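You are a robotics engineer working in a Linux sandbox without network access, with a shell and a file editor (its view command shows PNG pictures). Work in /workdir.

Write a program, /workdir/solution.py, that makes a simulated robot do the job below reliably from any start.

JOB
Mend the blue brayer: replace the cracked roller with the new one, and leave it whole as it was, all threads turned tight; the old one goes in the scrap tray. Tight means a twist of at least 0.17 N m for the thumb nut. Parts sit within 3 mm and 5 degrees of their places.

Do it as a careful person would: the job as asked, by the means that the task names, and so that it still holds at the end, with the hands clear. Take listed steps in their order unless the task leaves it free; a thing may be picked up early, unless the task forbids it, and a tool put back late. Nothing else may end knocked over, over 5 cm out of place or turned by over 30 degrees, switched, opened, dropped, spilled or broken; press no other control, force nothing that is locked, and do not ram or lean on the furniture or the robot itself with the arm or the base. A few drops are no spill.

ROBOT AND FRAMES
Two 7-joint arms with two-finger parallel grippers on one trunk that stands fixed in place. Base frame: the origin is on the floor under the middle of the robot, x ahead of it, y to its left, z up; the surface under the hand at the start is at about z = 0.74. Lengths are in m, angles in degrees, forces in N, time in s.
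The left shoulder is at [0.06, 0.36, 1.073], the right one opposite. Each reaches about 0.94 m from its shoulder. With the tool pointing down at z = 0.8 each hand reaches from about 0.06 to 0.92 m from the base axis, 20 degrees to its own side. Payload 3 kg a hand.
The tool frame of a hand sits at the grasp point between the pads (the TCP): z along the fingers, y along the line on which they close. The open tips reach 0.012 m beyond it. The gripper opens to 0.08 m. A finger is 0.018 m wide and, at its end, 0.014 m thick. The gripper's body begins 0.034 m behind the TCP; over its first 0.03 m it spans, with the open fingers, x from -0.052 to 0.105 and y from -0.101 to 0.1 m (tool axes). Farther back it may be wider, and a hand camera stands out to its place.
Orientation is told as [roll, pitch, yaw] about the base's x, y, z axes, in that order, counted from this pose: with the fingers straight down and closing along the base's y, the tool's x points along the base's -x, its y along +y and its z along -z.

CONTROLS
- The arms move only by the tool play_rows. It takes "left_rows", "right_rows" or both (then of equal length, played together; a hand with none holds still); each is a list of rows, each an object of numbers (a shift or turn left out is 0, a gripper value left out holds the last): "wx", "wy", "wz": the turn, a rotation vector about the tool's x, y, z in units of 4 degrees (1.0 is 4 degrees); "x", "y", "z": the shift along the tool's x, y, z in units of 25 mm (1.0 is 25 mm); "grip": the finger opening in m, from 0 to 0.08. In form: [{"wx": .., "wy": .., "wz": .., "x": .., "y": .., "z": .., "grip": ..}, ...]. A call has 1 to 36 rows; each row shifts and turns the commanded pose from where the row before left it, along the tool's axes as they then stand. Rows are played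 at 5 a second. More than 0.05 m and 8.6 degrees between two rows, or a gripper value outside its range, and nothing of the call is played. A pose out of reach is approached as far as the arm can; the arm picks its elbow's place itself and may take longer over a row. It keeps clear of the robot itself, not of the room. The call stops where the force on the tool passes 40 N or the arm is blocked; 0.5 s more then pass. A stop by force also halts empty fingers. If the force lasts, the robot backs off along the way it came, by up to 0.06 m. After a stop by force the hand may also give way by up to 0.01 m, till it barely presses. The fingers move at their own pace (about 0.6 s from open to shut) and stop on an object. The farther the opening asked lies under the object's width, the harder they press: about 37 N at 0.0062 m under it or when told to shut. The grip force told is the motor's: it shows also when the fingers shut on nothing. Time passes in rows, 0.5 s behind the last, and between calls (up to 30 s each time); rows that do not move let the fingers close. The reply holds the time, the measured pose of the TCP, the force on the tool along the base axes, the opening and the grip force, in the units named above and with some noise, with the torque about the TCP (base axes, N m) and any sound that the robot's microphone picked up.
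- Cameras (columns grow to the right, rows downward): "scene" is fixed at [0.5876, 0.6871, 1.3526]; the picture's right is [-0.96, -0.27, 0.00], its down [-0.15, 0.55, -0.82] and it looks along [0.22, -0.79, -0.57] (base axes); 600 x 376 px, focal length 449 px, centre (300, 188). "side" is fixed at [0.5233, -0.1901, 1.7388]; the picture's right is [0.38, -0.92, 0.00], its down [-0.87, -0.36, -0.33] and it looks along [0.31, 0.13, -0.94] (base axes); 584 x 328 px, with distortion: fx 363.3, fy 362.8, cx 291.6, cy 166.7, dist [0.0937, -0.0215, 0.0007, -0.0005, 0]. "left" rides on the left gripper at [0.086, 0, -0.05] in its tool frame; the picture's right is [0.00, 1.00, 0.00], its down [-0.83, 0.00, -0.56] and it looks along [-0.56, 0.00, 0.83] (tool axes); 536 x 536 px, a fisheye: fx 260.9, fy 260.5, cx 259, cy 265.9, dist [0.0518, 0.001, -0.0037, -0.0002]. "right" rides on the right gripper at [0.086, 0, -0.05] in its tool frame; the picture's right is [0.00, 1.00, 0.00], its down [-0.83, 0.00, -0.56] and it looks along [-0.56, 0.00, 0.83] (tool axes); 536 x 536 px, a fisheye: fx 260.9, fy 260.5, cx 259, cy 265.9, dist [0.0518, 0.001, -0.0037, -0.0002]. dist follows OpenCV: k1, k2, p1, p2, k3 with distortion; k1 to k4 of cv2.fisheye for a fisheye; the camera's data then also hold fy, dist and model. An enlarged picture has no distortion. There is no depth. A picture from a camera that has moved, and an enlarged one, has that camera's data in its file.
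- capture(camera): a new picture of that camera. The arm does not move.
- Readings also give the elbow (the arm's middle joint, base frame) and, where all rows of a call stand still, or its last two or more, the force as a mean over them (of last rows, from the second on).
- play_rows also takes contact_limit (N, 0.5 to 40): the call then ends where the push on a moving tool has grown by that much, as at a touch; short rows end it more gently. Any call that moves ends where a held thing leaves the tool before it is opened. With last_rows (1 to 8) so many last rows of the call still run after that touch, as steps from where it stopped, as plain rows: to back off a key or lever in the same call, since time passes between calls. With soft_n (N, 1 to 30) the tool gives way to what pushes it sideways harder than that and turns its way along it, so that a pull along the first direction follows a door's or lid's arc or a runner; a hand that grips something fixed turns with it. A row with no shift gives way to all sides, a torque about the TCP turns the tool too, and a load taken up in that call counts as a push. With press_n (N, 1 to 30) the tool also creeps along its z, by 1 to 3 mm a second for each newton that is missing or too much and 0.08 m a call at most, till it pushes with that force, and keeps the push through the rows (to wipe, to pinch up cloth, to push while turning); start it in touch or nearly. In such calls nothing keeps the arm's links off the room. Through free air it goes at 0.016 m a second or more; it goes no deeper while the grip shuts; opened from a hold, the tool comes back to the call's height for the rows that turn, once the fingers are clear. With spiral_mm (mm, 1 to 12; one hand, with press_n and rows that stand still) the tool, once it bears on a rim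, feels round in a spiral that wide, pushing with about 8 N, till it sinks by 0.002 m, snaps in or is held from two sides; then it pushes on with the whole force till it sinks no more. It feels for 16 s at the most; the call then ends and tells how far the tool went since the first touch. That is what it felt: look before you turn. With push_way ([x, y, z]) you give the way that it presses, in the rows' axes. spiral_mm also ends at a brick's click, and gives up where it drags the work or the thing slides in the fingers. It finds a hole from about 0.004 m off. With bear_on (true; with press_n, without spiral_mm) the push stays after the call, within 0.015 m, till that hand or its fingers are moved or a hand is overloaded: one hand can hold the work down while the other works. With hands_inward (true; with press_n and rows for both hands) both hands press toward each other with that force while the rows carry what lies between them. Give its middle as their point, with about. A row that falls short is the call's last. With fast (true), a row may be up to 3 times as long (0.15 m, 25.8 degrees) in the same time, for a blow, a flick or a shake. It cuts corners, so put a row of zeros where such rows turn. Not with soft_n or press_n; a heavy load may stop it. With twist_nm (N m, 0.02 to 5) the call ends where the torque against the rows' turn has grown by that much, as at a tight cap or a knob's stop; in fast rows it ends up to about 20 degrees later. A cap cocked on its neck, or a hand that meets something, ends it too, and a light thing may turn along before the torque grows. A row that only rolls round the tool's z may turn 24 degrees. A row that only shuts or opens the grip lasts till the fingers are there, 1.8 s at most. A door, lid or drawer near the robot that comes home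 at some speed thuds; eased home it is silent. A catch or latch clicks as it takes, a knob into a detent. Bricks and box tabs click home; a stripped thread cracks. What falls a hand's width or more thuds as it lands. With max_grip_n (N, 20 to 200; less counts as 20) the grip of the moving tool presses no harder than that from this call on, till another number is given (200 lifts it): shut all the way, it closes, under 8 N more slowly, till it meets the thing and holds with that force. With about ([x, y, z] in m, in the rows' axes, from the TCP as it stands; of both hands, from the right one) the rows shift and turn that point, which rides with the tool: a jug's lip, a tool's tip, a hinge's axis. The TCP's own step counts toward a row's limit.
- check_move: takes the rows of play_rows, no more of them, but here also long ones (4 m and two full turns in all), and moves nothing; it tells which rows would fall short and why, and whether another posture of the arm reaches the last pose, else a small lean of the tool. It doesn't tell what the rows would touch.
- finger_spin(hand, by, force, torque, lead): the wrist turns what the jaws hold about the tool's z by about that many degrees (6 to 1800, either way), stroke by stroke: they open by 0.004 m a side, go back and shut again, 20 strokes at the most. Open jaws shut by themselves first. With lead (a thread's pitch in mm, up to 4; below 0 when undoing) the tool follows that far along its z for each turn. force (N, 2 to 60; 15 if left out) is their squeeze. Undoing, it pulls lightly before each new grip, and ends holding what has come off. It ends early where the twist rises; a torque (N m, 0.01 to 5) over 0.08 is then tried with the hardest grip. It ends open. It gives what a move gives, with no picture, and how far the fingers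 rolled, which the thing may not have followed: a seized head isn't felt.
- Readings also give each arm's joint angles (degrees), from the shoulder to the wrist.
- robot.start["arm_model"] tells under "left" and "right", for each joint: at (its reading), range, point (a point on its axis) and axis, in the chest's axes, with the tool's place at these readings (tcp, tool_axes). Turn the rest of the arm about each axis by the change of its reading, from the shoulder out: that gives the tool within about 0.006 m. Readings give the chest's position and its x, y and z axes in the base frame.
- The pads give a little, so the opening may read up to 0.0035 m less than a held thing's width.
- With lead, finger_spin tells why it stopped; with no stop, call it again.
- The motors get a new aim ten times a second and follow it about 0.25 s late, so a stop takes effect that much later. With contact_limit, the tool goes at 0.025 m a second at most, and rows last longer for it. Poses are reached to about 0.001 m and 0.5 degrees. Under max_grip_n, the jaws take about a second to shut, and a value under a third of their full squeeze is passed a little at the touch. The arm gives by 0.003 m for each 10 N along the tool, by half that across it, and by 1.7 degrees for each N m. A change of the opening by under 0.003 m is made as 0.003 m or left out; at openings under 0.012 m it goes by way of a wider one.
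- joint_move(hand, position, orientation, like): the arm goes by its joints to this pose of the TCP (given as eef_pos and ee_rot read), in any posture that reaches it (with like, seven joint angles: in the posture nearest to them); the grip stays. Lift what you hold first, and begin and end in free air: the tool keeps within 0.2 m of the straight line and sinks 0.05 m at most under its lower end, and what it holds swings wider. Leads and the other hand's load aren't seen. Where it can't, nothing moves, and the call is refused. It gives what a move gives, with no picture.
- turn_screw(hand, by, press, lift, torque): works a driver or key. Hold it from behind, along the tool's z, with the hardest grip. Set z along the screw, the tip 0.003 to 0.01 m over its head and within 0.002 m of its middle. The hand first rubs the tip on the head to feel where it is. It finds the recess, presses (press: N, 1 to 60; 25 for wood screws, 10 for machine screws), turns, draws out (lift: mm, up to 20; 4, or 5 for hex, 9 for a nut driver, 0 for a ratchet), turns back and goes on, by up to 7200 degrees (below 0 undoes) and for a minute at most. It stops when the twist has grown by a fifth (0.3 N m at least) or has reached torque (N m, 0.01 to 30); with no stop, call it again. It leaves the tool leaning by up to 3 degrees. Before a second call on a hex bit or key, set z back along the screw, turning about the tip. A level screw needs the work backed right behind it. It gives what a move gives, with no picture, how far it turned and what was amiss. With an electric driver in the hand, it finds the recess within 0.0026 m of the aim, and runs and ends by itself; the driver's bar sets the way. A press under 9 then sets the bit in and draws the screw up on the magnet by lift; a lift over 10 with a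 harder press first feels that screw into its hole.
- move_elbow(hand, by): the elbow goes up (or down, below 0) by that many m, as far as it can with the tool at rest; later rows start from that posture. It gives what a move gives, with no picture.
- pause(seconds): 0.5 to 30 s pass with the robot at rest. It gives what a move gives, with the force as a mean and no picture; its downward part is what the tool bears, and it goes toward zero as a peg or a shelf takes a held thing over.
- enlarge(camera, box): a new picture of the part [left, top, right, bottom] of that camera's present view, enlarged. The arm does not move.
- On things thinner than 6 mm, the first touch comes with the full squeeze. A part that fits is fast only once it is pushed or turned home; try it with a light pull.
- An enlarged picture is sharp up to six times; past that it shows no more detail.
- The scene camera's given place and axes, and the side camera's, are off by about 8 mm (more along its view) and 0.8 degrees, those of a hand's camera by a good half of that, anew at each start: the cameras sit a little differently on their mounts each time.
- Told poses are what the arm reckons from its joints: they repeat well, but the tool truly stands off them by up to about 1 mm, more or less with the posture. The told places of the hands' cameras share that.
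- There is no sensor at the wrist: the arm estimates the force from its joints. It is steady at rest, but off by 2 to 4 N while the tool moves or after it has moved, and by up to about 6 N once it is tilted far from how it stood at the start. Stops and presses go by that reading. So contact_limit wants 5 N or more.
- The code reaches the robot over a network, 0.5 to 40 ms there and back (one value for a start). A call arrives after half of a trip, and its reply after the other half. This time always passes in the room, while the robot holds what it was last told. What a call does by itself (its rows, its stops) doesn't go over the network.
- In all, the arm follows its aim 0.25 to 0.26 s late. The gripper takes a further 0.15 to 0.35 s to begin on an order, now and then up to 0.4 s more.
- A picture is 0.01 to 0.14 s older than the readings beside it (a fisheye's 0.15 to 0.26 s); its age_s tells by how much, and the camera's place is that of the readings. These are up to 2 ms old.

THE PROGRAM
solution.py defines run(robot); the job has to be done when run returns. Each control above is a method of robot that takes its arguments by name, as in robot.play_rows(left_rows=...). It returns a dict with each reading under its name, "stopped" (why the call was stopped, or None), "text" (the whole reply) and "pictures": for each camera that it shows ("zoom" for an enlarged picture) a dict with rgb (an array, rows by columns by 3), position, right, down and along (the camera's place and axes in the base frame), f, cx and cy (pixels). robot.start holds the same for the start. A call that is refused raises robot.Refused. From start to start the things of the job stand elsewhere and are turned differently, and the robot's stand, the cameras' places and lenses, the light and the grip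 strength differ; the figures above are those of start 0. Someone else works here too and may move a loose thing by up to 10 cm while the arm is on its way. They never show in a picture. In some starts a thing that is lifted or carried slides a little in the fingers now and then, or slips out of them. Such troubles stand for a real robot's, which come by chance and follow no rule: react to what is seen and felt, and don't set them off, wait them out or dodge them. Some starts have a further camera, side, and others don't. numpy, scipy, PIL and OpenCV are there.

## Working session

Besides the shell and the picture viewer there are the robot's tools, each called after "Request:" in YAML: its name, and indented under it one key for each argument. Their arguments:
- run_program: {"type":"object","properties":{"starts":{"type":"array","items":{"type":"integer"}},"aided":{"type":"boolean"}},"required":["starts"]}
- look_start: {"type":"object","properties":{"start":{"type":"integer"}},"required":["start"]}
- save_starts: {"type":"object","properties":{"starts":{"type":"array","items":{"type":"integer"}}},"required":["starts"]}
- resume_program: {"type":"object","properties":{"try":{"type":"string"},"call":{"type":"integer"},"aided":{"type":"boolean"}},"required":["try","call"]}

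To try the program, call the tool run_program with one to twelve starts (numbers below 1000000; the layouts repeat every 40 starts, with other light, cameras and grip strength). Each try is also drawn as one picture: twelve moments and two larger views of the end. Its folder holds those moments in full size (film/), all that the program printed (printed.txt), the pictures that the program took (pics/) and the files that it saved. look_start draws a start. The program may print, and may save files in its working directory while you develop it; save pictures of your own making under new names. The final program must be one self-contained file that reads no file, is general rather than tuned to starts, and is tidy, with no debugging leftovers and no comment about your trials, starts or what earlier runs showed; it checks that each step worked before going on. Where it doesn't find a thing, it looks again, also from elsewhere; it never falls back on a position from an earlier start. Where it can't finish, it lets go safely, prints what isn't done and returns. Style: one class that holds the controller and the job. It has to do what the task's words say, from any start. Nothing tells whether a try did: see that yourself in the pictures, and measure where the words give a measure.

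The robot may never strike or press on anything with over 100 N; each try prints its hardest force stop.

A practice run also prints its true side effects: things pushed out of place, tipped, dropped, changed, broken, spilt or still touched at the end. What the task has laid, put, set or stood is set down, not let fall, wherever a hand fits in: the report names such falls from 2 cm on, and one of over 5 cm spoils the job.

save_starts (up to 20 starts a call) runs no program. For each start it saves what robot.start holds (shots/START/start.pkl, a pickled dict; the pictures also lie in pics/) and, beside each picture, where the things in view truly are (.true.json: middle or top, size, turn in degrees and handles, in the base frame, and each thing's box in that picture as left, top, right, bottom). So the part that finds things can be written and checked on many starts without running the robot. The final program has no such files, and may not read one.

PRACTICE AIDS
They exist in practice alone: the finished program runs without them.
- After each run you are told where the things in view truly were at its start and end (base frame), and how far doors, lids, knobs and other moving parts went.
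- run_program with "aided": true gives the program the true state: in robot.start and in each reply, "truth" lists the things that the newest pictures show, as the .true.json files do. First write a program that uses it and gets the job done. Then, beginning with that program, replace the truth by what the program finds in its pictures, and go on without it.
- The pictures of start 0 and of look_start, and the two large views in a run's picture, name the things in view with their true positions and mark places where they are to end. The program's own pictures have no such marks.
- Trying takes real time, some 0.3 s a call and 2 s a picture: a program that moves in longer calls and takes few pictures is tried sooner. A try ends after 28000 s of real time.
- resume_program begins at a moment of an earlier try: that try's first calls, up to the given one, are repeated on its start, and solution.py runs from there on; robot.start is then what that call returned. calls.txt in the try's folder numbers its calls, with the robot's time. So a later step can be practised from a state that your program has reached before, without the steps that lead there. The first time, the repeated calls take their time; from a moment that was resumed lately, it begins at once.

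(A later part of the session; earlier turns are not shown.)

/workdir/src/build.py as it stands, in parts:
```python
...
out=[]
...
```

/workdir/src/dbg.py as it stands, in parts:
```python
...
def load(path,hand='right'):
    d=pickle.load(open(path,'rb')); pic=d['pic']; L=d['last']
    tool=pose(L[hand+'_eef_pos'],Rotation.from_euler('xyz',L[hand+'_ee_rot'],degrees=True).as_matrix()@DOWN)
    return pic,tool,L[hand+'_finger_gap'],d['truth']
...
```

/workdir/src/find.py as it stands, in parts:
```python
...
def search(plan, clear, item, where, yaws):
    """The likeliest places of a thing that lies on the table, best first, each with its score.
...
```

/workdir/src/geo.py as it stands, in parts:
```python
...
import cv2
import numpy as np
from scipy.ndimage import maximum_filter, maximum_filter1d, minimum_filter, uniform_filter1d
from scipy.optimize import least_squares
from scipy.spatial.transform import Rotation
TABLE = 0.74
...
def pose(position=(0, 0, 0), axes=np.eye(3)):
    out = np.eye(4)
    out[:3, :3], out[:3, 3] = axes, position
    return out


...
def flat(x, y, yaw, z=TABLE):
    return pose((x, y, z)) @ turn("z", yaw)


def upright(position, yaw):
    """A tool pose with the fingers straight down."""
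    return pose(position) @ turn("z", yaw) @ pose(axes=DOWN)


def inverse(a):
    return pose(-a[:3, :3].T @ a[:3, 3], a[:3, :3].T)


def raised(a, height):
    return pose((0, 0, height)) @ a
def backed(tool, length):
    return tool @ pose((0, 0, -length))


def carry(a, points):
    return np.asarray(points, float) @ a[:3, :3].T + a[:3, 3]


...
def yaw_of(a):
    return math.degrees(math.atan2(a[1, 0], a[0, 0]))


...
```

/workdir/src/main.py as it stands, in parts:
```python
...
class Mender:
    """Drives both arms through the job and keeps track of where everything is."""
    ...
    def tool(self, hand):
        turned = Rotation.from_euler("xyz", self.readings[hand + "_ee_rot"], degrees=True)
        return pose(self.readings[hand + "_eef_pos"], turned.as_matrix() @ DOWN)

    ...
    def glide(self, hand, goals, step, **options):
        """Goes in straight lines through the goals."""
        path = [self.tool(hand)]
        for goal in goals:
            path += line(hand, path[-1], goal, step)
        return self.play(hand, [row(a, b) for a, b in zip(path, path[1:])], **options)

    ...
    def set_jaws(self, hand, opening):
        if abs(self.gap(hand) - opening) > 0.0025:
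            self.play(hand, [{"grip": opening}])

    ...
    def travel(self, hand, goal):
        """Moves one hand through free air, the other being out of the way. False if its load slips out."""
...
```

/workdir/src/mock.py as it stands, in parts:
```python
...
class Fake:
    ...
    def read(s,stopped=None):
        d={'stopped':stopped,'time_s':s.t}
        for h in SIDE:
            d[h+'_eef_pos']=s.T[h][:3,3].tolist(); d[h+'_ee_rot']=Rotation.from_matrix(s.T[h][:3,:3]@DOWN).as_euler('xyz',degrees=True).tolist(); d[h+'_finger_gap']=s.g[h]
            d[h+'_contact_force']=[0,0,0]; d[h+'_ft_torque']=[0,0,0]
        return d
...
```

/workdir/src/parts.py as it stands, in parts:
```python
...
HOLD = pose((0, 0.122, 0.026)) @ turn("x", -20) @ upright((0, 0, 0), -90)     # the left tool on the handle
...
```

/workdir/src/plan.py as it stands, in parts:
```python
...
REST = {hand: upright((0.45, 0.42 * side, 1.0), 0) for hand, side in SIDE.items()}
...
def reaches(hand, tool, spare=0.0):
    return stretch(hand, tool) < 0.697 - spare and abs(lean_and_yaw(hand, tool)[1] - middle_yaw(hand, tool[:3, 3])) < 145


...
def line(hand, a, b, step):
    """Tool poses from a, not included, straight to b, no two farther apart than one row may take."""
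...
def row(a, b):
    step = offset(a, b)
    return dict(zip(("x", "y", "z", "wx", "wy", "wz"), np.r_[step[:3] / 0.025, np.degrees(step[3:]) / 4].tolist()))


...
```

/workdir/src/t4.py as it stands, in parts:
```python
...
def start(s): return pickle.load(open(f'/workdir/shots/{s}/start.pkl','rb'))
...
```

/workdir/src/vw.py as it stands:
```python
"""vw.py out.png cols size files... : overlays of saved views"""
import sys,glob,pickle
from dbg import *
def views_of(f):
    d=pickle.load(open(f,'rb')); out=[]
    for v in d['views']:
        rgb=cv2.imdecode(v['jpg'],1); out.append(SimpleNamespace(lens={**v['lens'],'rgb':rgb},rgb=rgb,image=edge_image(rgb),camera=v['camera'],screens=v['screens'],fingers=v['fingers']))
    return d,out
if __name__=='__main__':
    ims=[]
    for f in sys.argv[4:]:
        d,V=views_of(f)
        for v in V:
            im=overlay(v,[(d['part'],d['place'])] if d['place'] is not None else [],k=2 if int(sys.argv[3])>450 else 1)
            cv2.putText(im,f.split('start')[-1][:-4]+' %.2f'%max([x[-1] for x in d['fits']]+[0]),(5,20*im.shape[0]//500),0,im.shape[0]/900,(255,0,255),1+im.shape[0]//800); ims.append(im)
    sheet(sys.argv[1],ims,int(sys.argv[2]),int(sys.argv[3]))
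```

```bash
cd /workdir/runs; cat 026_start59/log.txt | cut -c1-230; tail -5 026_start59/calls.txt | cut -c1-600
```

```text
   0    0.0 =========== STEP 0 cpu 0
   4    6.0 spot right instruction board True [929.3 123.1 745.5][ 0.1 26.9 -2.7]  cpu 1.8 [0.61, 0.32, 0.25, 0.62, 0.58]
   4    6.0 find brayer
   9   15.1  match brayer 1 True share [0.66] step [ 0.2 -0.2  0.9 -0.  -0.   0.1] err[-0.9  3.8  6.1] yaw -33.8/-34.0 tilt 0
   9   15.1  spot right brayer True [643.7   3.9 746.1][ -0.   -0.  -33.8] err[-0.9  3.8  6.1] yaw -33.8/-34.0 tilt 0 cpu 2.4 [0.66]
  21   35.1 calib left True [ 2.4 -4.9  1.7][0.1 0.3 0.1] [0.65, 0.69, 0.68, 0.65, 0.68, 0.68] err[ 0.6 -0.3  0. ] yaw -33.3/-34.0 tilt 0 {'front': np.float64(0.5220000000000002), 'right': np.float64(-0.5789999999999998)}
  21   35.1 find scrap tray [left,right]
  26   41.9  match scrap tray 1 True share [0.69] step [ 0.   0.4  0.  -0.  -0.   0.1] err[-0.2  1.2  0. ] yaw 3.5/-87.0 tilt 0
  26   41.9  spot left scrap tray True [709.8 301.2 740. ][-0.  -0.   3.5] err[-0.2  1.2  0. ] yaw 3.5/-87.0 tilt 0 cpu 1.0 [0.69]
  37   59.0 calib right True [-4.  -2.7  6.1][-0.3  0.   0.1] [0.66, 0.72, 0.67, 0.65, 0.72, 0.67] err[ 0.9 -0.6  0. ] yaw -33.9/-34.0 tilt 0 {'front': np.float64(0.5220000000000002), 'right': np.float64(-0.5789999999999998)}
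  40   66.9 spot right instruction board True [934.7 120.5 744.5][ 0.1 27.  -3. ]  cpu 2.1 [0.63, 0.56, 0.17, 0.15, 0.38]
  45   74.9 match new roller 1 True share [0.68] step [ 2.8  0.4  6.   0.  -2.2  0.8] err[ 2.3 -0.6  0.6] yaw 147.3/-32.0 tilt 0
  45   74.9 spot right new roller True [ 799.3 -243.6  770.6][ -0.    0.4 147.3] err[ 2.3 -0.6  0.6] yaw 147.3/-32.0 tilt 0 cpu 0.9 [0.68]
  47   78.4 match roller cradle 1 True share [0.63] step [ 0.  -0.6 -0.  -0.   0.  -0. ] err[ 1.3  0.1 -0. ] yaw 147.3/-32.0 tilt 0
  47   78.4 spot right roller cradle True [ 777.3 -276.9  740. ][ -0.    0.  147.3] err[ 1.3  0.1 -0. ] yaw 147.3/-32.0 tilt 0 cpu 2.5 [0.63]
  47   78.4 =========== STEP 1 cpu 14
  47   78.4 choose_bench -> [645.5  -0.4 740. ][  0.    0.  -33.9] gaps 0.0799 0.0799 F [-0.5, -1.0, 1.8]
  52   88.8 match brayer 1 True share [0.5, 0.5] step [ 1.1  0.2 -0.   0.   0.   0.1] err[ 1.8 -1.  -0. ] yaw -33.8/-34.0 tilt 0
  55   91.3  steer miss 3 [ 0.6 -0.  -0.7  0.  -0.3 -0.3]
  56   94.3  ease left [714.3 100.5 766. ][-180.    20.    56.2] -> 0.0007 gaps 0.0499 0.0799 F [0.4, 0.5, 1.2]
  57   95.4 close_on left [714.3 100.5 766. ][-180.    20.    56.2] -> True gaps 0.0276 0.0799 F [0.4, 0.5, 1.0]
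  57   95.4 =========== STEP 2 cpu 14
  57   95.4 unscrew near thumb nut
  59  100.6  ! {} None ['right hand out of reach, approached as far as the arm can: row 15 (row 15: the arm would meet the other arm; short by 0.02 m and 2.0 degrees)'] F [0.1, 0.2, -0.6] [-1.6, -1.3, -0.7] T [-0.1, -0.16, 0.12]
  60  101.8  ! {} None ['right hand out of reach, approached as far as the arm can: row 3 (row 3: the arm would meet the other arm; short by 0.019 m and 2.0 degrees)'] F [0.0, 0.2, -0.7] [-1.3, -1.4, -1.1] T [-0.1, -0.16, 0.11]
  61  102.9  ! {} None ['right hand out of reach, approached as far as the arm can: row 3 (row 3: the arm would meet the other arm; short by 0.02 m and 2.0 degrees)'] F [0.1, 0.2, -0.6] [-1.2, -1.4, -1.1] T [-0.1, -0.16, 0.12]
  61  102.9 FAILED
Traceback (most recent call last):
  File "solution.py", line 1450, in run
    pickle.dump((i,s.state()),open('state%02d.pkl'%i,'wb')); s.say('=========== STEP',i,'cpu %.0f'%time.process_time()); steps[i]()
                                                                                                                         ~~~~~~~~^^
  File "solution.py", line 1442, in <lambda>
    for p in s.nuts: steps.append(lambda p=p:(s.unscrew(p),s.set_aside(p,seat_ways(p))))
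                                              ~~~~~~~~~^^^
  File "solution.py", line 1465, in f
    try: out=getattr(Mender,name)(s,*a,**k)
             ~~~~~~~~~~~~~~~~~~~~^^^^^^^^^^
  File "solution.py", line 1228, in unscrew
    tool = self.approach("right", self.brayer.place @ on_nut, 0.032, self.brayer)
  File "solution.py", line 1045, in approach
    self.travel(hand, backed(tool, HOVER))
    ~~~~~~~~~~~^^^^^^^^^^^^^^^^^^^^^^^^^^^
  File "solution.py", line 754, in travel
    raise RuntimeError(f"the {hand} hand is held up on its way")
RuntimeError: the right hand is held up on its way
  62  104.0 ! {} None ['right hand out of reach, approached as far as the arm can: row 3 (row 3: the arm would meet the other arm; short by 0.011 m and 0.0 degrees)'] F [0.9, 0.5, -1.6] [-1.0, -1.3, -0.9] T [0.09, 0.01, 0.07]
  63  104.8 ! {} None ['right hand out of reach, approached as far as the arm can: row 1 (row 1: the arm would meet the other arm; short by 0.009 m and 0.0 degrees)'] F [0.8, 0.5, -1.5] [-1.1, -1.2, -0.9] T [0.08, 0.0, 0.07]
  64  105.5 ! {} None ['right hand out of reach, approached as far as the arm can: row 1 (row 1: the arm would meet the other arm; short by 0.009 m and 0.0 degrees)'] F [0.8, 0.5, -1.4] [-1.0, -1.2, -0.9] T [0.09, 0.0, 0.07]
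  65  106.3 ! {} None ['right hand out of reach, approached as far as the arm can: row 1 (row 1: the arm would meet the other arm; short by 0.009 m and 0.0 degrees)'] F [0.9, 0.5, -1.5] [-1.2, -1.2, -0.9] T [0.09, 0.01, 0.08]
61 102.9 s play_rows
62 104.0 s play_rows
63 104.8 s play_rows
64 105.5 s play_rows
65 106.3 s play_rows
```

```bash
cd /workdir/runs; sed -n 175,400p 026_start46/log.txt | cut -c1-200
```

```text
 345  569.1   match brayer 1 True share [0.69] step [ 0.2 -0.9  0.  -0.   0.   0.1] err[-0.2 -1.3 -0. ] yaw -10.9/-10.0 tilt 0
 353  574.8   match near thumb nut 1 True share [0.71] step [ 0.1  0.2 -0.   0.  -0.1  0. ] err[-0.1  2.  -0.8] yaw 78.8/-21.0 tilt 0
 353  574.8   match brayer 1 True share [0.67] step [ 0.  -0.2  0.  -0.   0.   0.1] err[-0.3 -1.4 -0. ] yaw -10.8/-10.0 tilt 0
 357  580.6   ! {'press_n': 5, 'spiral_mm': 3.0} stopped in row 2 (right hand): it sank and bears again, or is held from two sides; the commanded pose is now the measured one ['the right tool went sin
 357  580.6   screw_down near thumb nut
 361  585.9     match brayer 1 True share [0.58, 0.57] step [-0.8  0.5  0.  -0.   0.  -0. ] err[ 0.  -0.8 -0. ] yaw -10.9/-11.0 tilt 0
 361  585.9     match near thumb nut 1 True share [0.73] step [ 0.1  0.2  1.3 -0.   0.  -0. ] err[-0.2 -0.4  0.4] yaw 79.1/-107.0 tilt 0
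 361  585.9    nut_rise near thumb nut -> 0.0064 gaps 0.0273 0.0315 F [-1.0, -0.9, 0.9]
 373  618.5    turn_down near thumb nut 24 -> False gaps 0.0273 0.0235 F [-0.5, 0.0, 0.9]
 376  621.7     match brayer 1 True share [0.62, 0.64] step [ 0.9  0.1  0.   0.  -0.  -0.2] err[ 1.  -0.9  0. ] yaw -11.1/-10.0 tilt 0
 376  621.7     match near thumb nut 1 True share [0.72] step [ 0.1  0.4 -2.1 -0.   0.  -0. ] err[0.5 0.7 0.3] yaw 78.9/-111.0 tilt 0
 376  621.7    nut_rise near thumb nut -> 0.0043 gaps 0.0273 0.0315 F [0.0, 0.6, 0.5]
 388  654.0    turn_down near thumb nut 24 -> False gaps 0.0273 0.0235 F [-2.8, -1.5, -0.1]
 391  657.3     match brayer 1 True share [0.67] step [ 0.4 -0.1  0.   0.  -0.   0.1] err[ 0.3 -1.   0. ] yaw -11.0/-10.0 tilt 0
 391  657.3     match near thumb nut 1 True share [0.74] step [ 0.1  0.3 -2.  -0.   0.  -0. ] err[-0.   0.4  0.3] yaw 79.0/-112.0 tilt 0
 391  657.3    nut_rise near thumb nut -> 0.0023 gaps 0.0273 0.0315 F [-2.2, 0.2, -0.7]
 403  701.8     ! {'twist_nm': 0.25} stopped in row 5 (right hand): the torque grew by the amount asked; the commanded pose is now the measured one ['stopped in row 5 (right hand): the torque grew by 
 403  701.8    turn_down near thumb nut 8 -> False gaps 0.0273 0.0235 F [-0.5, -1.9, 0.7]
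 406  704.6     match brayer 1 True share [0.66] step [ 0.7 -0.3  0.   0.  -0.   0.1] err[ 0.9 -0.5  0. ] yaw -10.8/-10.0 tilt 0
 406  704.6     match near thumb nut 1 True share [0.71] step [ 0.1  0.4 -1.7 -0.   0.  -0. ] err[-0.5 -0.1  0.6] yaw 79.2/-17.0 tilt 0
 406  704.6    nut_rise near thumb nut -> 0.0006 gaps 0.0273 0.0315 F [0.3, -2.2, 0.8]
 408  708.1     ! {'twist_nm': 0.25} stopped in row 2 (right hand): the torque grew by the amount asked; the commanded pose is now the measured one ['stopped in row 2 (right hand): the torque grew by 
 410  711.0     ! {'twist_nm': 0.25} stopped in row 2 (right hand): the torque grew by the amount asked; the commanded pose is now the measured one ['stopped in row 2 (right hand): the torque grew by 
 410  711.0    turn_down near thumb nut 8 -> True gaps 0.0273 0.0233 F [-1.4, -0.3, 0.8]
 413  713.8     match brayer 1 True share [0.69] step [0.5 0.7 0.  0.  0.  0.1] err[ 0.4 -0.9  0. ] yaw -10.8/-10.0 tilt 0
 413  713.8     match near thumb nut 1 True share [0.74] step [ 0.1  0.3  0.  -0.   0.  -0. ] err[0.2 0.4 0.6] yaw 79.2/-24.0 tilt 0
 413  713.8    nut_rise near thumb nut -> 0.0006 gaps 0.0273 0.0323 F [-0.7, -0.6, 0.9]
 414  715.3   screw_down -> True
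 414  715.3  insert -> True
 414  715.3 =========== STEP 10 cpu 29
 414  715.3 bring far thumb nut None
 414  715.3  take far thumb nut Way(right,[ 594.3 -413.6  761.5][ 180.   -0. -180.])
 418  720.9   match far thumb nut 1 True share [0.68] step [ 0.2  0.6 -0.  -0.   0.   0. ] err[ 1.5  0.  -0. ] yaw 0.0/-104.0 tilt 0
 420  724.7    ease right [ 594.5 -413.   761.5][ 180.   -0. -180.] -> 0.0006 gaps 0.0273 0.0363 F [1.0, -0.5, 1.1]
 421  726.2   close_on right [ 594.5 -413.   761.5][ 180.   -0. -180.] -> True gaps 0.0273 0.0235 F [0.9, -0.4, 1.1]
 421  726.2  take -> True
 421  726.2  insert
 427  733.8   match far thumb nut 1 True share [0.69] step [ 0.3 -0.  -0.5 -0.2 -0.1  0. ] err[-0.5  1.9 -0.3] yaw 79.3/-25.0 tilt 0
 427  733.8   match brayer 1 True share [0.66] step [-0.7  0.4  0.  -0.  -0.   0. ] err[ 0.8 -0.4  0. ] yaw -10.7/-10.0 tilt 0
 435  739.4   match far thumb nut 1 True share [0.73] step [ 0.  -0.1 -0.  -0.1  0.  -0. ] err[-0.5  1.7  0.2] yaw 79.3/-26.0 tilt 0
 435  739.4   match brayer 1 True share [0.75] step [-0.2  0.4  0.  -0.  -0.  -0. ] err[0.7 0.  0. ] yaw -10.7/-10.0 tilt 0
 438  741.8   steer miss 3 [-0.3  0.6 -0.3  0.4  0.3 -0. ]
 439  745.9   ! {'press_n': 5, 'spiral_mm': 3.0} stopped in row 2 (right hand): it sank and bears again, or is held from two sides; the commanded pose is now the measured one ['the right tool went sin
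 439  745.9   screw_down far thumb nut
 443  750.2     match brayer 1 True share [0.74] step [0.1 0.  0.1 0.  0.  0.1] err[0.7 0.2 0. ] yaw -10.7/-11.0 tilt 0
 443  750.2     match far thumb nut 1 True share [0.68] step [ 0.2  0.4  1.  -0.   0.   0. ] err[-0.1  0.6  0.5] yaw 79.3/-61.0 tilt 0
 443  750.2    nut_rise far thumb nut -> 0.0066 gaps 0.0273 0.0315 F [-0.2, -0.9, 1.2]
 455  783.6    turn_down far thumb nut 24 -> False gaps 0.0273 0.0235 F [-1.7, -0.8, 1.9]
 458  786.5     match brayer 1 True share [0.67] step [ 0.   0.4  0.2 -0.  -0.  -0.1] err[-0.1  0.9  0.1] yaw -10.8/-10.0 tilt 0
 458  786.5     match far thumb nut 1 True share [0.52, 0.63] step [ 0.9  0.3 -2.4 -0.   0.   0. ] err[-0.3  1.6 -0. ] yaw 79.2/-62.0 tilt 0
 458  786.5    nut_rise far thumb nut -> 0.0042 gaps 0.0273 0.0315 F [-1.6, 0.7, -0.2]
 470  819.5    turn_down far thumb nut 24 -> False gaps 0.0273 0.0235 F [-4.2, -2.5, 0.1]
 473  822.7     match brayer 1 True share [0.57, 0.61] step [-1.2  0.6  0.6 -0.  -0.   0.2] err[-1.   2.9  0.4] yaw -10.6/-10.0 tilt 0
 473  822.7     match far thumb nut 1 False share [0.27, 0.3] step [ 0.  0.  0.  0. -0. -0.] err[0.1 0.3 2. ] yaw 79.4/-64.0 tilt 0
 473  822.7 FAILED
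Traceback (most recent call last):
  File "solution.py", line 1450, in run
    pickle.dump((i,s.state()),open('state%02d.pkl'%i,'wb')); s.say('=========== STEP',i,'cpu %.0f'%time.process_time()); steps[i]()
                                                                                                                         ~~~~~~~~^^
  File "solution.py", line 1444, in <lambda>
    for p in (s.new,s.keeper,*s.nuts): steps.append(lambda p=p:s.bring(p,None))
                                                               ~~~~~~~^^^^^^^^
  File "solution.py", line 1465, in f
    try: out=getattr(Mender,name)(s,*a,**k)
             ~~~~~~~~~~~~~~~~~~~~^^^^^^^^^^
  File "solution.py", line 1145, in bring
    elif self.take(item, starts[0]) and (self.insert() if goal is None else self.lay(goal)):
                                         ~~~~~~~~~~~^^
  File "solution.py", line 1465, in f
    try: out=getattr(Mender,name)(s,*a,**k)
             ~~~~~~~~~~~~~~~~~~~~^^^^^^^^^^
  File "solution.py", line 1190, in insert
    return self.screw_down(part)
           ~~~~~~~~~~~~~~~^^^^^^
  File "solution.py", line 1465, in f
    try: out=getattr(Mender,name)(s,*a,**k)
             ~~~~~~~~~~~~~~~~~~~~^^^^^^^^^^
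  File "solution.py", line 1281, in screw_down
    rise = self.nut_rise(part) - part.tight_rise
           ~~~~~~~~~~~~~^^^^^^
  File "solution.py", line 1465, in f
    try: out=getattr(Mender,name)(s,*a,**k)
             ~~~~~~~~~~~~~~~~~~~~^^^^^^^^^^
  File "solution.py", line 1221, in nut_rise
    raise RuntimeError(f"the {part.name} is not on its stud")
RuntimeError: the far thumb nut is not on its stud
```

```bash
cd /workdir/src; python3 - <<'E'
import pickle,glob,numpy as np
for f in sorted(glob.glob('../runs/026_start46/v*brayer_match.pkl'))[-6:]:
    d=pickle.load(open(f,'rb')); R=d['place'][:3,:3]; print(f[-32:],np.abs(R.T@R-np.eye(3)).max())
E
cd ../runs; cut -c1-220 026_start120/log.txt | sed -n 8,60p | grep -v '^  File\|^    '; echo; cut -c1-220 026_start117/log.txt | head -22
```

```text
tart46/v070_413_brayer_match.pkl 0.0003295739099462569
tart46/v074_427_brayer_match.pkl 0.0009890481690013608
tart46/v076_435_brayer_match.pkl 0.0029700797858567274
tart46/v077_443_brayer_match.pkl 0.00893674367576125
tart46/v079_458_brayer_match.pkl 0.027050482896576744
tart46/v081_473_brayer_match.pkl 0.08336674967412794
  26   43.2  match scrap tray 1 True share [0.58, 0.58] step [ 0.8  2.5  0.   0.  -0.  -0.5] err[-0.8 -0.3 -0. ] yaw 2.9/-87.0 tilt 0
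  26   43.2  spot left scrap tray True [809.2 199.7 740. ][ 0.  -0.   2.9] err[-0.8 -0.3 -0. ] yaw 2.9/-87.0 tilt 0 cpu 1.1 [0.58, 0.58]
  37   60.5 calib right True [-2.4 -0.9  6.2][-0.4  0.  -0. ] [0.7, 0.75, 0.66, 0.7, 0.75, 0.66] err[-0.3 -0.5  0. ] yaw -17.4/-17.0 tilt 0 {'front': np.float64(0.6180000000000003), 'right': np.float64(-0.665999999999999
  40   68.0 spot right instruction board True [1022.1   22.8  741.3][-0.4 27.4 -5. ]  cpu 1.9 [0.67, 0.39, 0.32, 0.38, 0.22]
  45   75.6 match new roller 1 True share [0.76] step [ 2.3 -0.1  2.8 -0.   0.7 -0. ] err[ 0.  -0.1  0.6] yaw 142.5/-37.0 tilt 0
  45   75.6 spot right new roller True [ 941.  -281.1  762.6][  0.    0.2 142.5] err[ 0.  -0.1  0.6] yaw 142.5/-37.0 tilt 0 cpu 0.7 [0.76]
  47   79.0 match roller cradle 1 True share [0.64] step [-1.  -0.4 -0.  -0.   0.   0. ] err[ 0.5 -0.2 -0. ] yaw -180.0/0.0 tilt 0
  47   79.0 spot right roller cradle True [ 810.5 -340.2  740. ][  -0.    0. -180.] err[ 0.5 -0.2 -0. ] yaw -180.0/0.0 tilt 0 cpu 2.4 [0.64]
  47   79.0 =========== STEP 1 cpu 14
  47   79.0 choose_bench -> [ 744. -140.  740.][ 0.  0. 20.] gaps 0.08 0.08 F [-0.9, 0.3, -0.7]
  47   79.0 set_aside new roller [Way(right,),Way(right,)]
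  47   79.0  take new roller Way(right,[ 909.9 -256.2  767. ][169.3 -34.7  -1.1])
  51   89.5   match new roller 1 True share [0.83] step [-0.   0.2 -0.4 -0.  -0.1  0.1] err[-0.1 -0.3  0.2] yaw 142.6/-37.0 tilt 0
  53   90.6   match roller cradle 1 True share [0.67] step [ 0.2  0.4 -0.  -0.  -0.  -0.1] err[ 0.3 -0.6 -0. ] yaw 179.9/0.0 tilt 0
  55   94.4    ease right [ 909.7 -256.4  766.6][169.4 -34.6  -1. ] -> 0.0009 gaps 0.08 0.0739 F [-0.5, -0.6, 0.5]
  58   99.7   close_on right [ 909.7 -256.4  766.6][169.4 -34.6  -1. ] -> False gaps 0.08 0.0741 F [-1.3, -0.7, -0.3]
  58   99.7  take -> False
  58   99.7  take new roller Way(right,[ 909.7 -256.4  766.6][169.4 -34.6  -1. ])
  60  102.2   match new roller 1 True share [0.09, 0.82] step [ -4.8 -13.8  -0.1  -0.   -0.1  13.9] err[ 0.1 -1.2  0. ] yaw 156.5/-23.0 tilt 0
  60  102.2  take -> False
  60  102.2  roll_clear new roller
  60  102.2 FAILED
Traceback (most recent call last):
RuntimeError: no hand can get at the new roller

   0    0.0 =========== STEP 0 cpu 0
   4    6.2 spot right instruction board True [977.1 220.5 746.4][  0.2  27.9 -17.1]  cpu 2.0 [0.78, 0.38, 0.3, 0.49, 0.76]
   4    6.2 find brayer
   9   15.7  match brayer 1 True share [0.74] step [ 0.2  0.3  0.2 -0.  -0.  -0. ] err[ 5.   0.4 -1.9] yaw -9.6/-10.0 tilt 0
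   9   15.7  spot right brayer True [697.   68.  738.1][-0.  -0.  -9.6] err[ 5.   0.4 -1.9] yaw -9.6/-10.0 tilt 0 cpu 2.6 [0.74]
  21   35.3 calib left True [ 2.2 -3.6 -2.1][0.1 0.  0. ] [0.7, 0.69, 0.68, 0.69, 0.69, 0.68] err[-0.3  0.3  0. ] yaw -10.1/-10.0 tilt 0 {'front': np.float64(0.5820000000000003), 'right': np.float64(-0.5249999999999998)}
  21   35.3 find scrap tray [left,right]
  26   42.0  match scrap tray 1 True share [0.53, 0.53] step [ 0.3  1.   0.   0.  -0.  -0. ] err[-0.2  1.7 -0. ] yaw 3.1/-87.0 tilt 0
  26   42.0  spot left scrap tray True [759.8 351.7 740. ][ 0.  -0.   3.1] err[-0.2  1.7 -0. ] yaw 3.1/-87.0 tilt 0 cpu 1.2 [0.53, 0.53]
  37   59.7 calib right True [-1.3 -5.1 -5.1][ 0.2 -0.1 -0.1] [0.68, 0.76, 0.66, 0.68, 0.76, 0.65] err[-0.7 -1.   0. ] yaw -9.6/-10.0 tilt 0 {'front': np.float64(0.5820000000000003), 'right': np.float64(-0.52499999999999
  40   67.6 spot right instruction board True [969.3 215.8 741.9][ -0.1  28.2 -17.4]  cpu 2.0 [0.79, 0.35, 0.32, 0.48, 0.43]
  45   75.2 match new roller 1 True share [0.45, 0.44] step [ 0.3  1.6  2.2 -0.  -0.2  0.1] err[ 3.2  1.3 -5.7] yaw 64.9/63.0 tilt 0
  45   75.2 spot right new roller True [ 816.2 -144.7  762.3][-0.  -1.9 64.9] err[ 3.2  1.3 -5.7] yaw 64.9/63.0 tilt 0 cpu 0.8 [0.45, 0.44]
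  47   78.8 match roller cradle 1 True share [0.63] step [-0.2 -0.7 -0.   0.  -0.   0. ] err[-1.  -0.5 -0. ] yaw 154.4/-26.0 tilt 0
  47   78.8 spot right roller cradle True [ 833.  -165.5  740. ][  0.   -0.  154.4] err[-1.  -0.5 -0. ] yaw 154.4/-26.0 tilt 0 cpu 2.4 [0.63]
  47   78.8 =========== STEP 1 cpu 14
  47   78.8 choose_bench -> [683.  50. 740.][  0.   0. -30.] gaps 0.08 0.08 F [0.4, -0.9, -0.6]
  47   78.8 set_aside new roller [Way(right,),Way(right,)]
  47   78.8  roll_clear new roller
  47   78.8 FAILED
Traceback (most recent call last):
  File "solution.py", line 1450, in run
```

```bash
cd /workdir/src; python3 - <<'E'
import re
s=open('geo.py').read()
s=s.replace('''def inverse(a):
    return pose(-a[:3, :3].T @ a[:3, 3], a[:3, :3].T)


''','')
s=s.replace('import numpy as np\n','import numpy as np\nfrom numpy.linalg import inv as inverse\n')
open('geo.py','w').write(s)
E
cat build.py
cat > xarm.py <<'E'
from main import *
import pickle
def run(robot):
    m=Mender(robot); out=[]; UP=0.10; first=True
    m.travel('right',REST['right'])
    m.set_jaws('left',0.027); m.set_jaws('right',0.032)
    for x,y in ((0.60,0.10),(0.60,-0.10),(0.68,0.0),(0.74,0.08),(0.72,-0.15)):
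        for yaw in (-35,-20,-10,0,20,35):
            b=flat(x,y,yaw,TABLE+UP)
            if not reaches('left',b@HOLD): print('skip',x,y,yaw); continue
            m.glide('left',[b@HOLD],0.045)
            res=[]
            for px,h,ty in ((-.05,.022,5),(-.05,.022,125),(-.05,.067,90),(-.05,.11,90),(.05,.022,55),(.05,.022,175),(.05,.067,90)):
                goal=b@pose((px,0,.041))@upright((0,0,h),ty)
                path=[m.tool('right')]+[pose(b[:3,1]*d)@goal for d in np.arange(-.06,.081,.01)]
                mid=line('right',path[0],path[1],0.5); path=[path[0]]+mid[len(mid)//2:len(mid)//2+1]+path[1:]
                r=robot.check_move(right_rows=[row(a,c) for a,c in zip(path,path[1:])])
                t=r['text']
                if first: print(t[:900],list(r)); first=False
                out.append(dict(bench=b,goal=goal,text=t,left=m.readings['left_joint angles'],elbow=m.readings['left_elbow'],lt=m.tool('left')))
    pickle.dump((out,robot.start['arm_model']),open('arm.pkl','wb'))
E
python3 build.py geo.py fit.py find.py parts.py plan.py main.py xarm.py
```

```text
import sys,re
out=[]
for f in sys.argv[1:]:
    s=open('/workdir/src/'+f).read()
    s=re.sub(r'^from (geo|fit|parts|xctl|find|plan|main) import \*\n','',s,flags=re.M)
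    out.append(s.strip('\n'))
open('/workdir/solution.py','w').write('\n\n\n'.join(out)+'\n')
```

Request:
run_program:
  starts: [0]

```text
start 0: the program ran to its end; ended at 47 s after 219 calls; force stops 0; side effects: none; picture: runs/027_start0/film.png
truly, at the start (base frame, m): brayer frame middle [0.789, -0.077, 0.766], turned -17.0 degrees; new roller middle [0.94, -0.281, 0.762], turned -37.0 degrees; keeper plate middle [0.769, -0.139, 0.786], turned -17.0 degrees; thumb nut middle [0.728, -0.103, 0.789], turned -17.0 degrees; thumb nut middle [0.824, -0.132, 0.789], turned -17.0 degrees; cracked roller middle [0.764, -0.158, 0.77], turned -17.0 degrees; scrap top [0.81, 0.2, 0.744], turned -87.0 degrees; roller cradle middle [0.81, -0.34, 0.758], turned 0.0 degrees; scrap tray middle [0.81, 0.2, 0.755], turned -87.0 degrees
truly, at the end (base frame, m): brayer frame middle [0.789, -0.077, 0.766], turned -17.0 degrees; new roller middle [0.94, -0.281, 0.762], turned -37.0 degrees; keeper plate middle [0.769, -0.139, 0.786], turned -17.0 degrees; thumb nut middle [0.728, -0.103, 0.789], turned -17.0 degrees; thumb nut middle [0.824, -0.132, 0.789], turned -17.0 degrees; cracked roller middle [0.764, -0.158, 0.77], turned -17.0 degrees; scrap top [0.81, 0.2, 0.744], turned -87.0 degrees; scrap tray middle [0.81, 0.2, 0.755], turned -87.0 degrees; roller cradle middle [0.81, -0.34, 0.758], turned 0.0 degrees
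right hand would fall short: row 7, 8, 9, 10, 11, 12, 13, 14, 15, 16 (row 7: the arm would meet the other arm; short by 0.004 m and 0.0 degrees; no clear posture reaches the last pose from here) ['stopped', 'text', 'right hand would fall short', 'pictures']
skip 0.74 0.08 -35
skip 0.72 -0.15 -35
skip 0.72 -0.15 -20
```

```bash
cd /workdir/src; cat > t19.py <<'E'
from main import *
import pickle,re
out,model=pickle.load(open('../runs/027_start0/arm.pkl','rb'))
for i in range(0,len(out),7):
    b=out[i]['bench']; r=[]
    for o in out[i:i+7]:
        m=re.search(r'row (\d+): ([^;]*); short by ([\d.]+)',o['text'])
        if not m: r.append('  ok'); continue
        k=int(m[1]); d=-60+10*(k-2)-1000*float(m[3])
        r.append('%4d'%d if 'other arm' in m[2] else '(%s@%d)'%(m[2][:12],k))
    print('%.2f %5.2f %4d'%(b[0,3],b[1,3],round(yaw_of(b))),*r,out[i]['left'])
E
python3 t19.py
```

```text
0.60  0.10  -35  -14  -13  -14  -18   35   32   31 [-7.5, 35.2, 20.4, 101.9, 8.2, 53.4, -120.2]
0.60  0.10  -20   -9   -9   -9  -10   40   50   40 [-9.0, 28.6, 20.1, 113.6, 14.5, 44.0, -111.8]
0.60  0.10  -10    0    0   -1   -4   30   40   31 [-9.6, 24.5, 20.3, 120.8, 19.2, 38.3, -106.4]
0.60  0.10    0    4    4    4   -1   30   30   40 [-9.3, 20.7, 20.9, 127.6, 24.4, 31.7, -100.4]
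0.60  0.10   20   20   20   30   20   10   10   30 [-7.1, 14.3, 22.8, 139.3, 34.9, 18.9, -87.8]
0.60  0.10   35   40   50   50   48   10   10   40 [-3.1, 11.6, 24.0, 144.9, 41.0, 10.5, -74.9]
0.60 -0.10  -35    2    4    4   -3   70   50   52 [9.1, 46.2, 22.4, 84.9, 4.4, 54.8, -102.3]
0.60 -0.10  -20   21   21   21   12   ok   50   70 [7.8, 38.1, 21.9, 100.0, 9.9, 42.3, -91.5]
0.60 -0.10  -10   35   35   35   26   ok   40   ok [8.7, 33.8, 21.2, 107.8, 12.7, 35.5, -84.1]
0.60 -0.10    0   44   40   56   45   ok   50   ok [9.6, 29.9, 21.1, 115.3, 16.4, 28.0, -76.9]
0.60 -0.10   20   70   51   ok   ok   ok   51   ok [17.8, 24.4, 16.9, 125.6, 19.7, 15.9, -55.9]
0.60 -0.10   35   70   51   ok   ok   ok   51   ok [30.7, 21.6, 8.0, 130.8, 17.8, 9.2, -34.6]
0.68  0.00  -35   -6   -5   -6  -11   50   50   42 [3.8, 54.1, 19.2, 68.7, 4.0, 65.5, -110.7]
0.68  0.00  -20    6    7    6    1   40   40   40 [1.6, 44.0, 18.5, 87.7, 8.9, 51.8, -100.4]
0.68  0.00  -10   16   16   16    9   30   40   50 [1.3, 38.8, 18.1, 97.3, 12.5, 43.9, -93.2]
0.68  0.00    0   31   33   32   24   30   30   50 [1.9, 34.4, 17.7, 105.7, 15.9, 36.7, -86.5]
0.68  0.00   20 (joint 1 at i@16)   51   70   66   30   30   60 [6.6, 27.1, 15.7, 119.2, 21.3, 23.0, -68.9]
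0.68  0.00   35   ok   51   ok   ok   50   50   ok [14.0, 24.1, 11.8, 125.6, 22.9, 14.6, -52.5]
0.74  0.08  -20   -2   -2   -1   -8 (the arm is s@4) (the arm is s@4) (the arm is s@4) [-2.3, 51.8, 16.2, 72.3, 7.8, 61.3, -105.8]
0.74  0.08  -10    8    9    8    4 (the arm is s@2) (the arm is s@2) (the arm is s@2) [-3.2, 45.5, 15.6, 84.4, 11.2, 52.2, -98.7]
0.74  0.08    0   20   20   20   12 (the arm is s@2) (the arm is s@2) (the arm is s@2) [-3.2, 40.2, 15.1, 94.0, 14.5, 45.0, -91.9]
0.74  0.08   20   30   40   50   45 (the arm is s@2) (the arm is s@2) (the arm is s@2) [0.0, 31.7, 13.4, 110.3, 20.4, 29.8, -76.1]
0.74  0.08   35   30   30   70   ok (the arm is s@2) (the arm is s@2) (the arm is s@2) [5.5, 27.6, 10.9, 118.5, 23.4, 20.4, -61.4]
0.72 -0.15  -10   34   35   46   38 (joint 1 at i@15)   51   70 [15.3, 56.5, 17.3, 66.3, 5.8, 53.8, -79.3]
0.72 -0.15    0   61   51   56   61 (joint 1 at i@15)   50   ok [16.8, 49.2, 14.5, 79.9, 10.5, 43.0, -71.3]
0.72 -0.15   20   70   50   ok   ok   ok   45   ok [23.1, 41.0, 9.7, 95.2, 13.2, 29.4, -51.1]
0.72 -0.15   35   ok   51   ok   ok   ok   51   ok [31.7, 37.5, 3.2, 101.8, 13.4, 22.7, -32.5]
```

```bash
cd /workdir/src; cat > t20.py <<'E'
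from main import *
import pickle,re
np.set_printoptions(suppress=True,precision=3,linewidth=200)
out,model=pickle.load(open('../runs/027_start0/arm.pkl','rb'))
M=model['left']; print({k:(v if k!='joints' else 0) for k,v in M.items()} if isinstance(M,dict) else M)
J=M['joints']
for j in J: print(j)
def fk(q):
    T=np.eye(4); pts=[]
    for j,a in zip(J,q):
        p=np.array(j['point']); pts.append(carry(T,p)+[0,0,1.0731])
        T=T@pose(p)@pose(axes=Rotation.from_rotvec(np.array(j['axis'])*math.radians(a-j['at'])).as_matrix())@pose(-p)
    return np.array(pts),carry(T,M['tcp'])+[0,0,1.0731]
def sd(a,b,c,d):
    t=np.linspace(0,1,40)[:,None]; D=np.linalg.norm((a+t*(b-a))[:,None]-(c+t*(d-c))[None],axis=2); i,j=np.unravel_index(D.argmin(),D.shape); return D.min(),t[i,0],t[j,0]
for i in range(0,len(out),7):
    P,tcp=fk(out[i]['left']); b=out[i]['bench']; r=[]
    for o in (out[i],out[i+3],out[i+6]):
        m=re.search(r'row (\d+): ([^;]*); short by ([\d.]+)',o['text'])
        if not m or 'other arm' not in m[2]: r.append(' '*25); continue
        d=-.06+.01*(int(m[1])-2)-float(m[3]); g=pose(b[:3,1]*d)@o['goal']
        r.append('%.3f(%.1f,%.1f) '%sd(P[3],P[5],backed(g,.1)[:3,3],backed(g,.207)[:3,3])+'%.3f'%sd(P[5],P[6],backed(g,.1)[:3,3],backed(g,.207)[:3,3])[0]+' %.3f |'%sd(P[6],backed(out[i]['lt'],.1)[:3,3],backed(g,.1)[:3,3],backed(g,.207)[:3,3])[0])
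    print('%.2f %5.2f %4d'%(b[0,3],b[1,3],round(yaw_of(b))),*r,P[3],P[5])
E
python3 t20.py
```

```text
{'at': [17.52, 7.11, 3.13, 117.71, -0.46, 55.17, 20.88], 'range': [[-164.0, 164.0], [-99.0, 99.0], [-164.0, 164.0], [6.0, 174.0], [-164.0, 164.0], [-33.0, 179.0], [-209.0, 119.0]], 'point': [[0.06, 0.36, 0.0], [0.06, 0.36, 0.0], [0.0973, 0.3482, 0.3136], [0.1739, 0.3193, 0.3034], [0.5127, 0.1908, 0.1519], [0.5127, 0.1908, 0.1519], [0.595, 0.1594, 0.0449]], 'axis': [[0.0, 0.0, -1.0], [0.301, 0.9536, 0.0], [-0.118, 0.0373, -0.9923], [0.3521, 0.9359, -0.0068], [-0.7671, 0.2927, 0.5709], [0.3564, 0.9343, -0.0002], [-0.0003, 0.0004, 1.0]], 'slides': [False, False, False, False, False, False, False], 'tcp': [0.595, 0.1593, -0.0551], 'tool_axes': [[-1.0, 0.0, -0.0003], [0.0, 1.0, -0.0004], [0.0003, -0.0004, -1.0]]}Traceback (most recent call last):
  File "/workdir/src/t20.py", line 6, in <module>
    J=M['joints']
      ~^^^^^^^^^^
KeyError: 'joints'
```

```bash
cd /workdir/src; sed -i "s/^M=model.*/M=model['left']/; s/^J=M\['joints'\]/J=[dict(point=p,axis=a,at=t) for p,a,t in zip(M['point'],M['axis'],M['at'])]/; /^for j in J/d" t20.py; python3 t20.py
```

```text
0.60  0.10  -35 0.165(0.9,0.8) 0.166 0.182 | 0.169(0.9,0.0) 0.171 0.223 | 0.174(1.0,0.3) 0.152 0.160 | [0.307 0.363 1.287] [0.624 0.267 1.076]
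0.60  0.10  -20 0.173(1.0,0.6) 0.168 0.177 | 0.175(1.0,0.0) 0.175 0.217 | 0.179(1.0,0.2) 0.149 0.154 | [0.281 0.366 1.313] [0.578 0.28  1.072]
0.60  0.10  -10 0.174(1.0,0.6) 0.163 0.170 | 0.179(1.0,0.0) 0.178 0.213 | 0.194(1.0,0.2) 0.159 0.161 | [0.263 0.365 1.329] [0.547 0.282 1.069]
0.60  0.10    0 0.176(1.0,0.6) 0.159 0.164 | 0.183(1.0,0.0) 0.180 0.209 | 0.193(1.0,0.2) 0.152 0.153 | [0.246 0.361 1.341] [0.513 0.276 1.066]
0.60  0.10   20 0.181(1.0,0.5) 0.150 0.152 | 0.184(1.0,0.0) 0.176 0.196 | 0.217(1.0,0.1) 0.162 0.162 | [0.215 0.347 1.361] [0.449 0.254 1.059]
0.60  0.10   35 0.177(1.0,0.5) 0.133 0.134 | 0.173(1.0,0.0) 0.161 0.177 | 0.219(1.0,0.1) 0.153 0.153 | [0.199 0.334 1.368] [0.409 0.228 1.053]
0.60 -0.10  -35 0.176(1.0,0.6) 0.161 0.166 | 0.183(1.0,0.0) 0.181 0.211 | 0.183(1.0,0.2) 0.143 0.145 | [0.332 0.285 1.237] [0.63  0.092 1.067]
0.60 -0.10  -20 0.174(1.0,0.5) 0.148 0.151 | 0.185(1.0,0.0) 0.180 0.202 | 0.184(1.0,0.1) 0.133 0.134 | [0.309 0.295 1.275] [0.582 0.11  1.061]
0.60 -0.10  -10 0.169(1.0,0.5) 0.135 0.137 | 0.181(1.0,0.0) 0.172 0.191 |                           [0.292 0.294 1.293] [0.549 0.112 1.058]
0.60 -0.10    0 0.173(1.0,0.5) 0.130 0.131 | 0.176(1.0,0.0) 0.164 0.179 |                           [0.276 0.293 1.309] [0.514 0.114 1.053]
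0.60 -0.10   20 0.170(1.0,0.4) 0.109 0.109 |                                                     [0.245 0.275 1.328] [0.451 0.099 1.043]
0.60 -0.10   35 0.191(1.0,0.3) 0.108 0.108 |                                                     [0.219 0.252 1.337] [0.408 0.084 1.036]
0.68  0.00  -35 0.173(1.0,0.7) 0.167 0.176 | 0.179(0.9,0.0) 0.179 0.219 | 0.180(1.0,0.2) 0.149 0.152 | [0.359 0.313 1.195] [0.708 0.182 1.071]
0.68  0.00  -20 0.175(1.0,0.6) 0.159 0.164 | 0.182(1.0,0.0) 0.179 0.209 | 0.194(1.0,0.2) 0.153 0.154 | [0.335 0.326 1.246] [0.659 0.196 1.066]
0.68  0.00  -10 0.176(1.0,0.6) 0.152 0.155 | 0.185(1.0,0.0) 0.179 0.203 | 0.195(1.0,0.1) 0.146 0.146 | [0.318 0.328 1.27 ] [0.626 0.2   1.063]
0.68  0.00    0 0.171(1.0,0.5) 0.139 0.141 | 0.181(1.0,0.0) 0.173 0.193 | 0.202(1.0,0.1) 0.147 0.147 | [0.302 0.327 1.289] [0.593 0.198 1.058]
0.68  0.00   20                           0.165(1.0,0.0) 0.150 0.166 | 0.210(1.0,0.0) 0.139 0.139 | [0.271 0.313 1.318] [0.526 0.181 1.051]
0.68  0.00   35                                                                               [0.253 0.295 1.329] [0.485 0.161 1.042]
0.74  0.08  -20 0.175(1.0,0.6) 0.163 0.170 | 0.182(1.0,0.0) 0.181 0.214 |                           [0.358 0.349 1.206] [0.717 0.268 1.07 ]
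0.74  0.08  -10 0.176(1.0,0.6) 0.157 0.162 | 0.181(1.0,0.0) 0.178 0.207 |                           [0.342 0.354 1.238] [0.685 0.272 1.065]
0.74  0.08    0 0.174(1.0,0.6) 0.148 0.151 | 0.184(1.0,0.0) 0.178 0.201 |                           [0.326 0.353 1.263] [0.653 0.27  1.063]
0.74  0.08   20 0.186(1.0,0.5) 0.143 0.142 | 0.176(1.0,0.0) 0.163 0.179 |                           [0.294 0.341 1.3  ] [0.587 0.251 1.054]
0.74  0.08   35 0.204(1.0,0.4) 0.142 0.142 |                                                     [0.276 0.324 1.316] [0.544 0.226 1.046]
0.72 -0.15  -10 0.177(1.0,0.5) 0.137 0.138 | 0.177(1.0,0.0) 0.166 0.183 | 0.193(1.0,0.1) 0.133 0.133 | [0.35  0.255 1.182] [0.671 0.069 1.055]
0.72 -0.15    0 0.163(1.0,0.4) 0.115 0.115 | 0.168(1.0,0.0) 0.154 0.169 |                           [0.333 0.256 1.219] [0.635 0.07  1.05 ]
0.72 -0.15   20 0.175(1.0,0.4) 0.107 0.107 |                                                     [0.302 0.242 1.258] [0.571 0.055 1.042]
0.72 -0.15   35                                                                               [0.277 0.221 1.274] [0.531 0.038 1.037]
```

```bash
cd /workdir/src; grep -n "match brayer" ../runs/026_start46/log.txt | grep "0\.[45][0-9]" | cut -c1-150; ls ../runs/026_start59/*.pkl | tail -5; ls ../runs/026_start117/*.pkl | grep -i "roller"; python3 vw.py a.png 2 600 ../runs/026_start59/v*_52_brayer_match.pkl ../runs/026_start117/v*_45_newroller_match.pkl
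```

```text
120: 261  481.9 match brayer 1 True share [0.46, 0.46] step [-0.2 -2.9  0.   0.  -0.   0.4] err[-0.1 -2.4  0. ] yaw -10.4/-10.0 tilt 0
162: 334  553.7    match brayer 2 True share [0.58, 0.59] step [ 0.4  0.  -0.   0.  -0.   0.1] err[-0.1 -0.4 -0. ] yaw -11.1/-11.0 tilt 0
180: 361  585.9     match brayer 1 True share [0.58, 0.57] step [-0.8  0.5  0.  -0.   0.  -0. ] err[ 0.  -0.8 -0. ] yaw -10.9/-11.0 tilt 0
227: 473  822.7     match brayer 1 True share [0.57, 0.61] step [-1.2  0.6  0.6 -0.  -0.   0.2] err[-1.   2.9  0.4] yaw -10.6/-10.0 tilt 0
../runs/026_start59/v007_45_newroller_match.pkl
../runs/026_start59/v008_45_newroller_spot.pkl
../runs/026_start59/v009_47_rollercradle_match.pkl
../runs/026_start59/v010_47_rollercradle_spot.pkl
../runs/026_start59/v011_52_brayer_match.pkl
../runs/026_start117/v007_45_newroller_match.pkl
../runs/026_start117/v008_45_newroller_spot.pkl
../runs/026_start117/v009_47_rollercradle_match.pkl
../runs/026_start117/v010_47_rollercradle_spot.pkl
```

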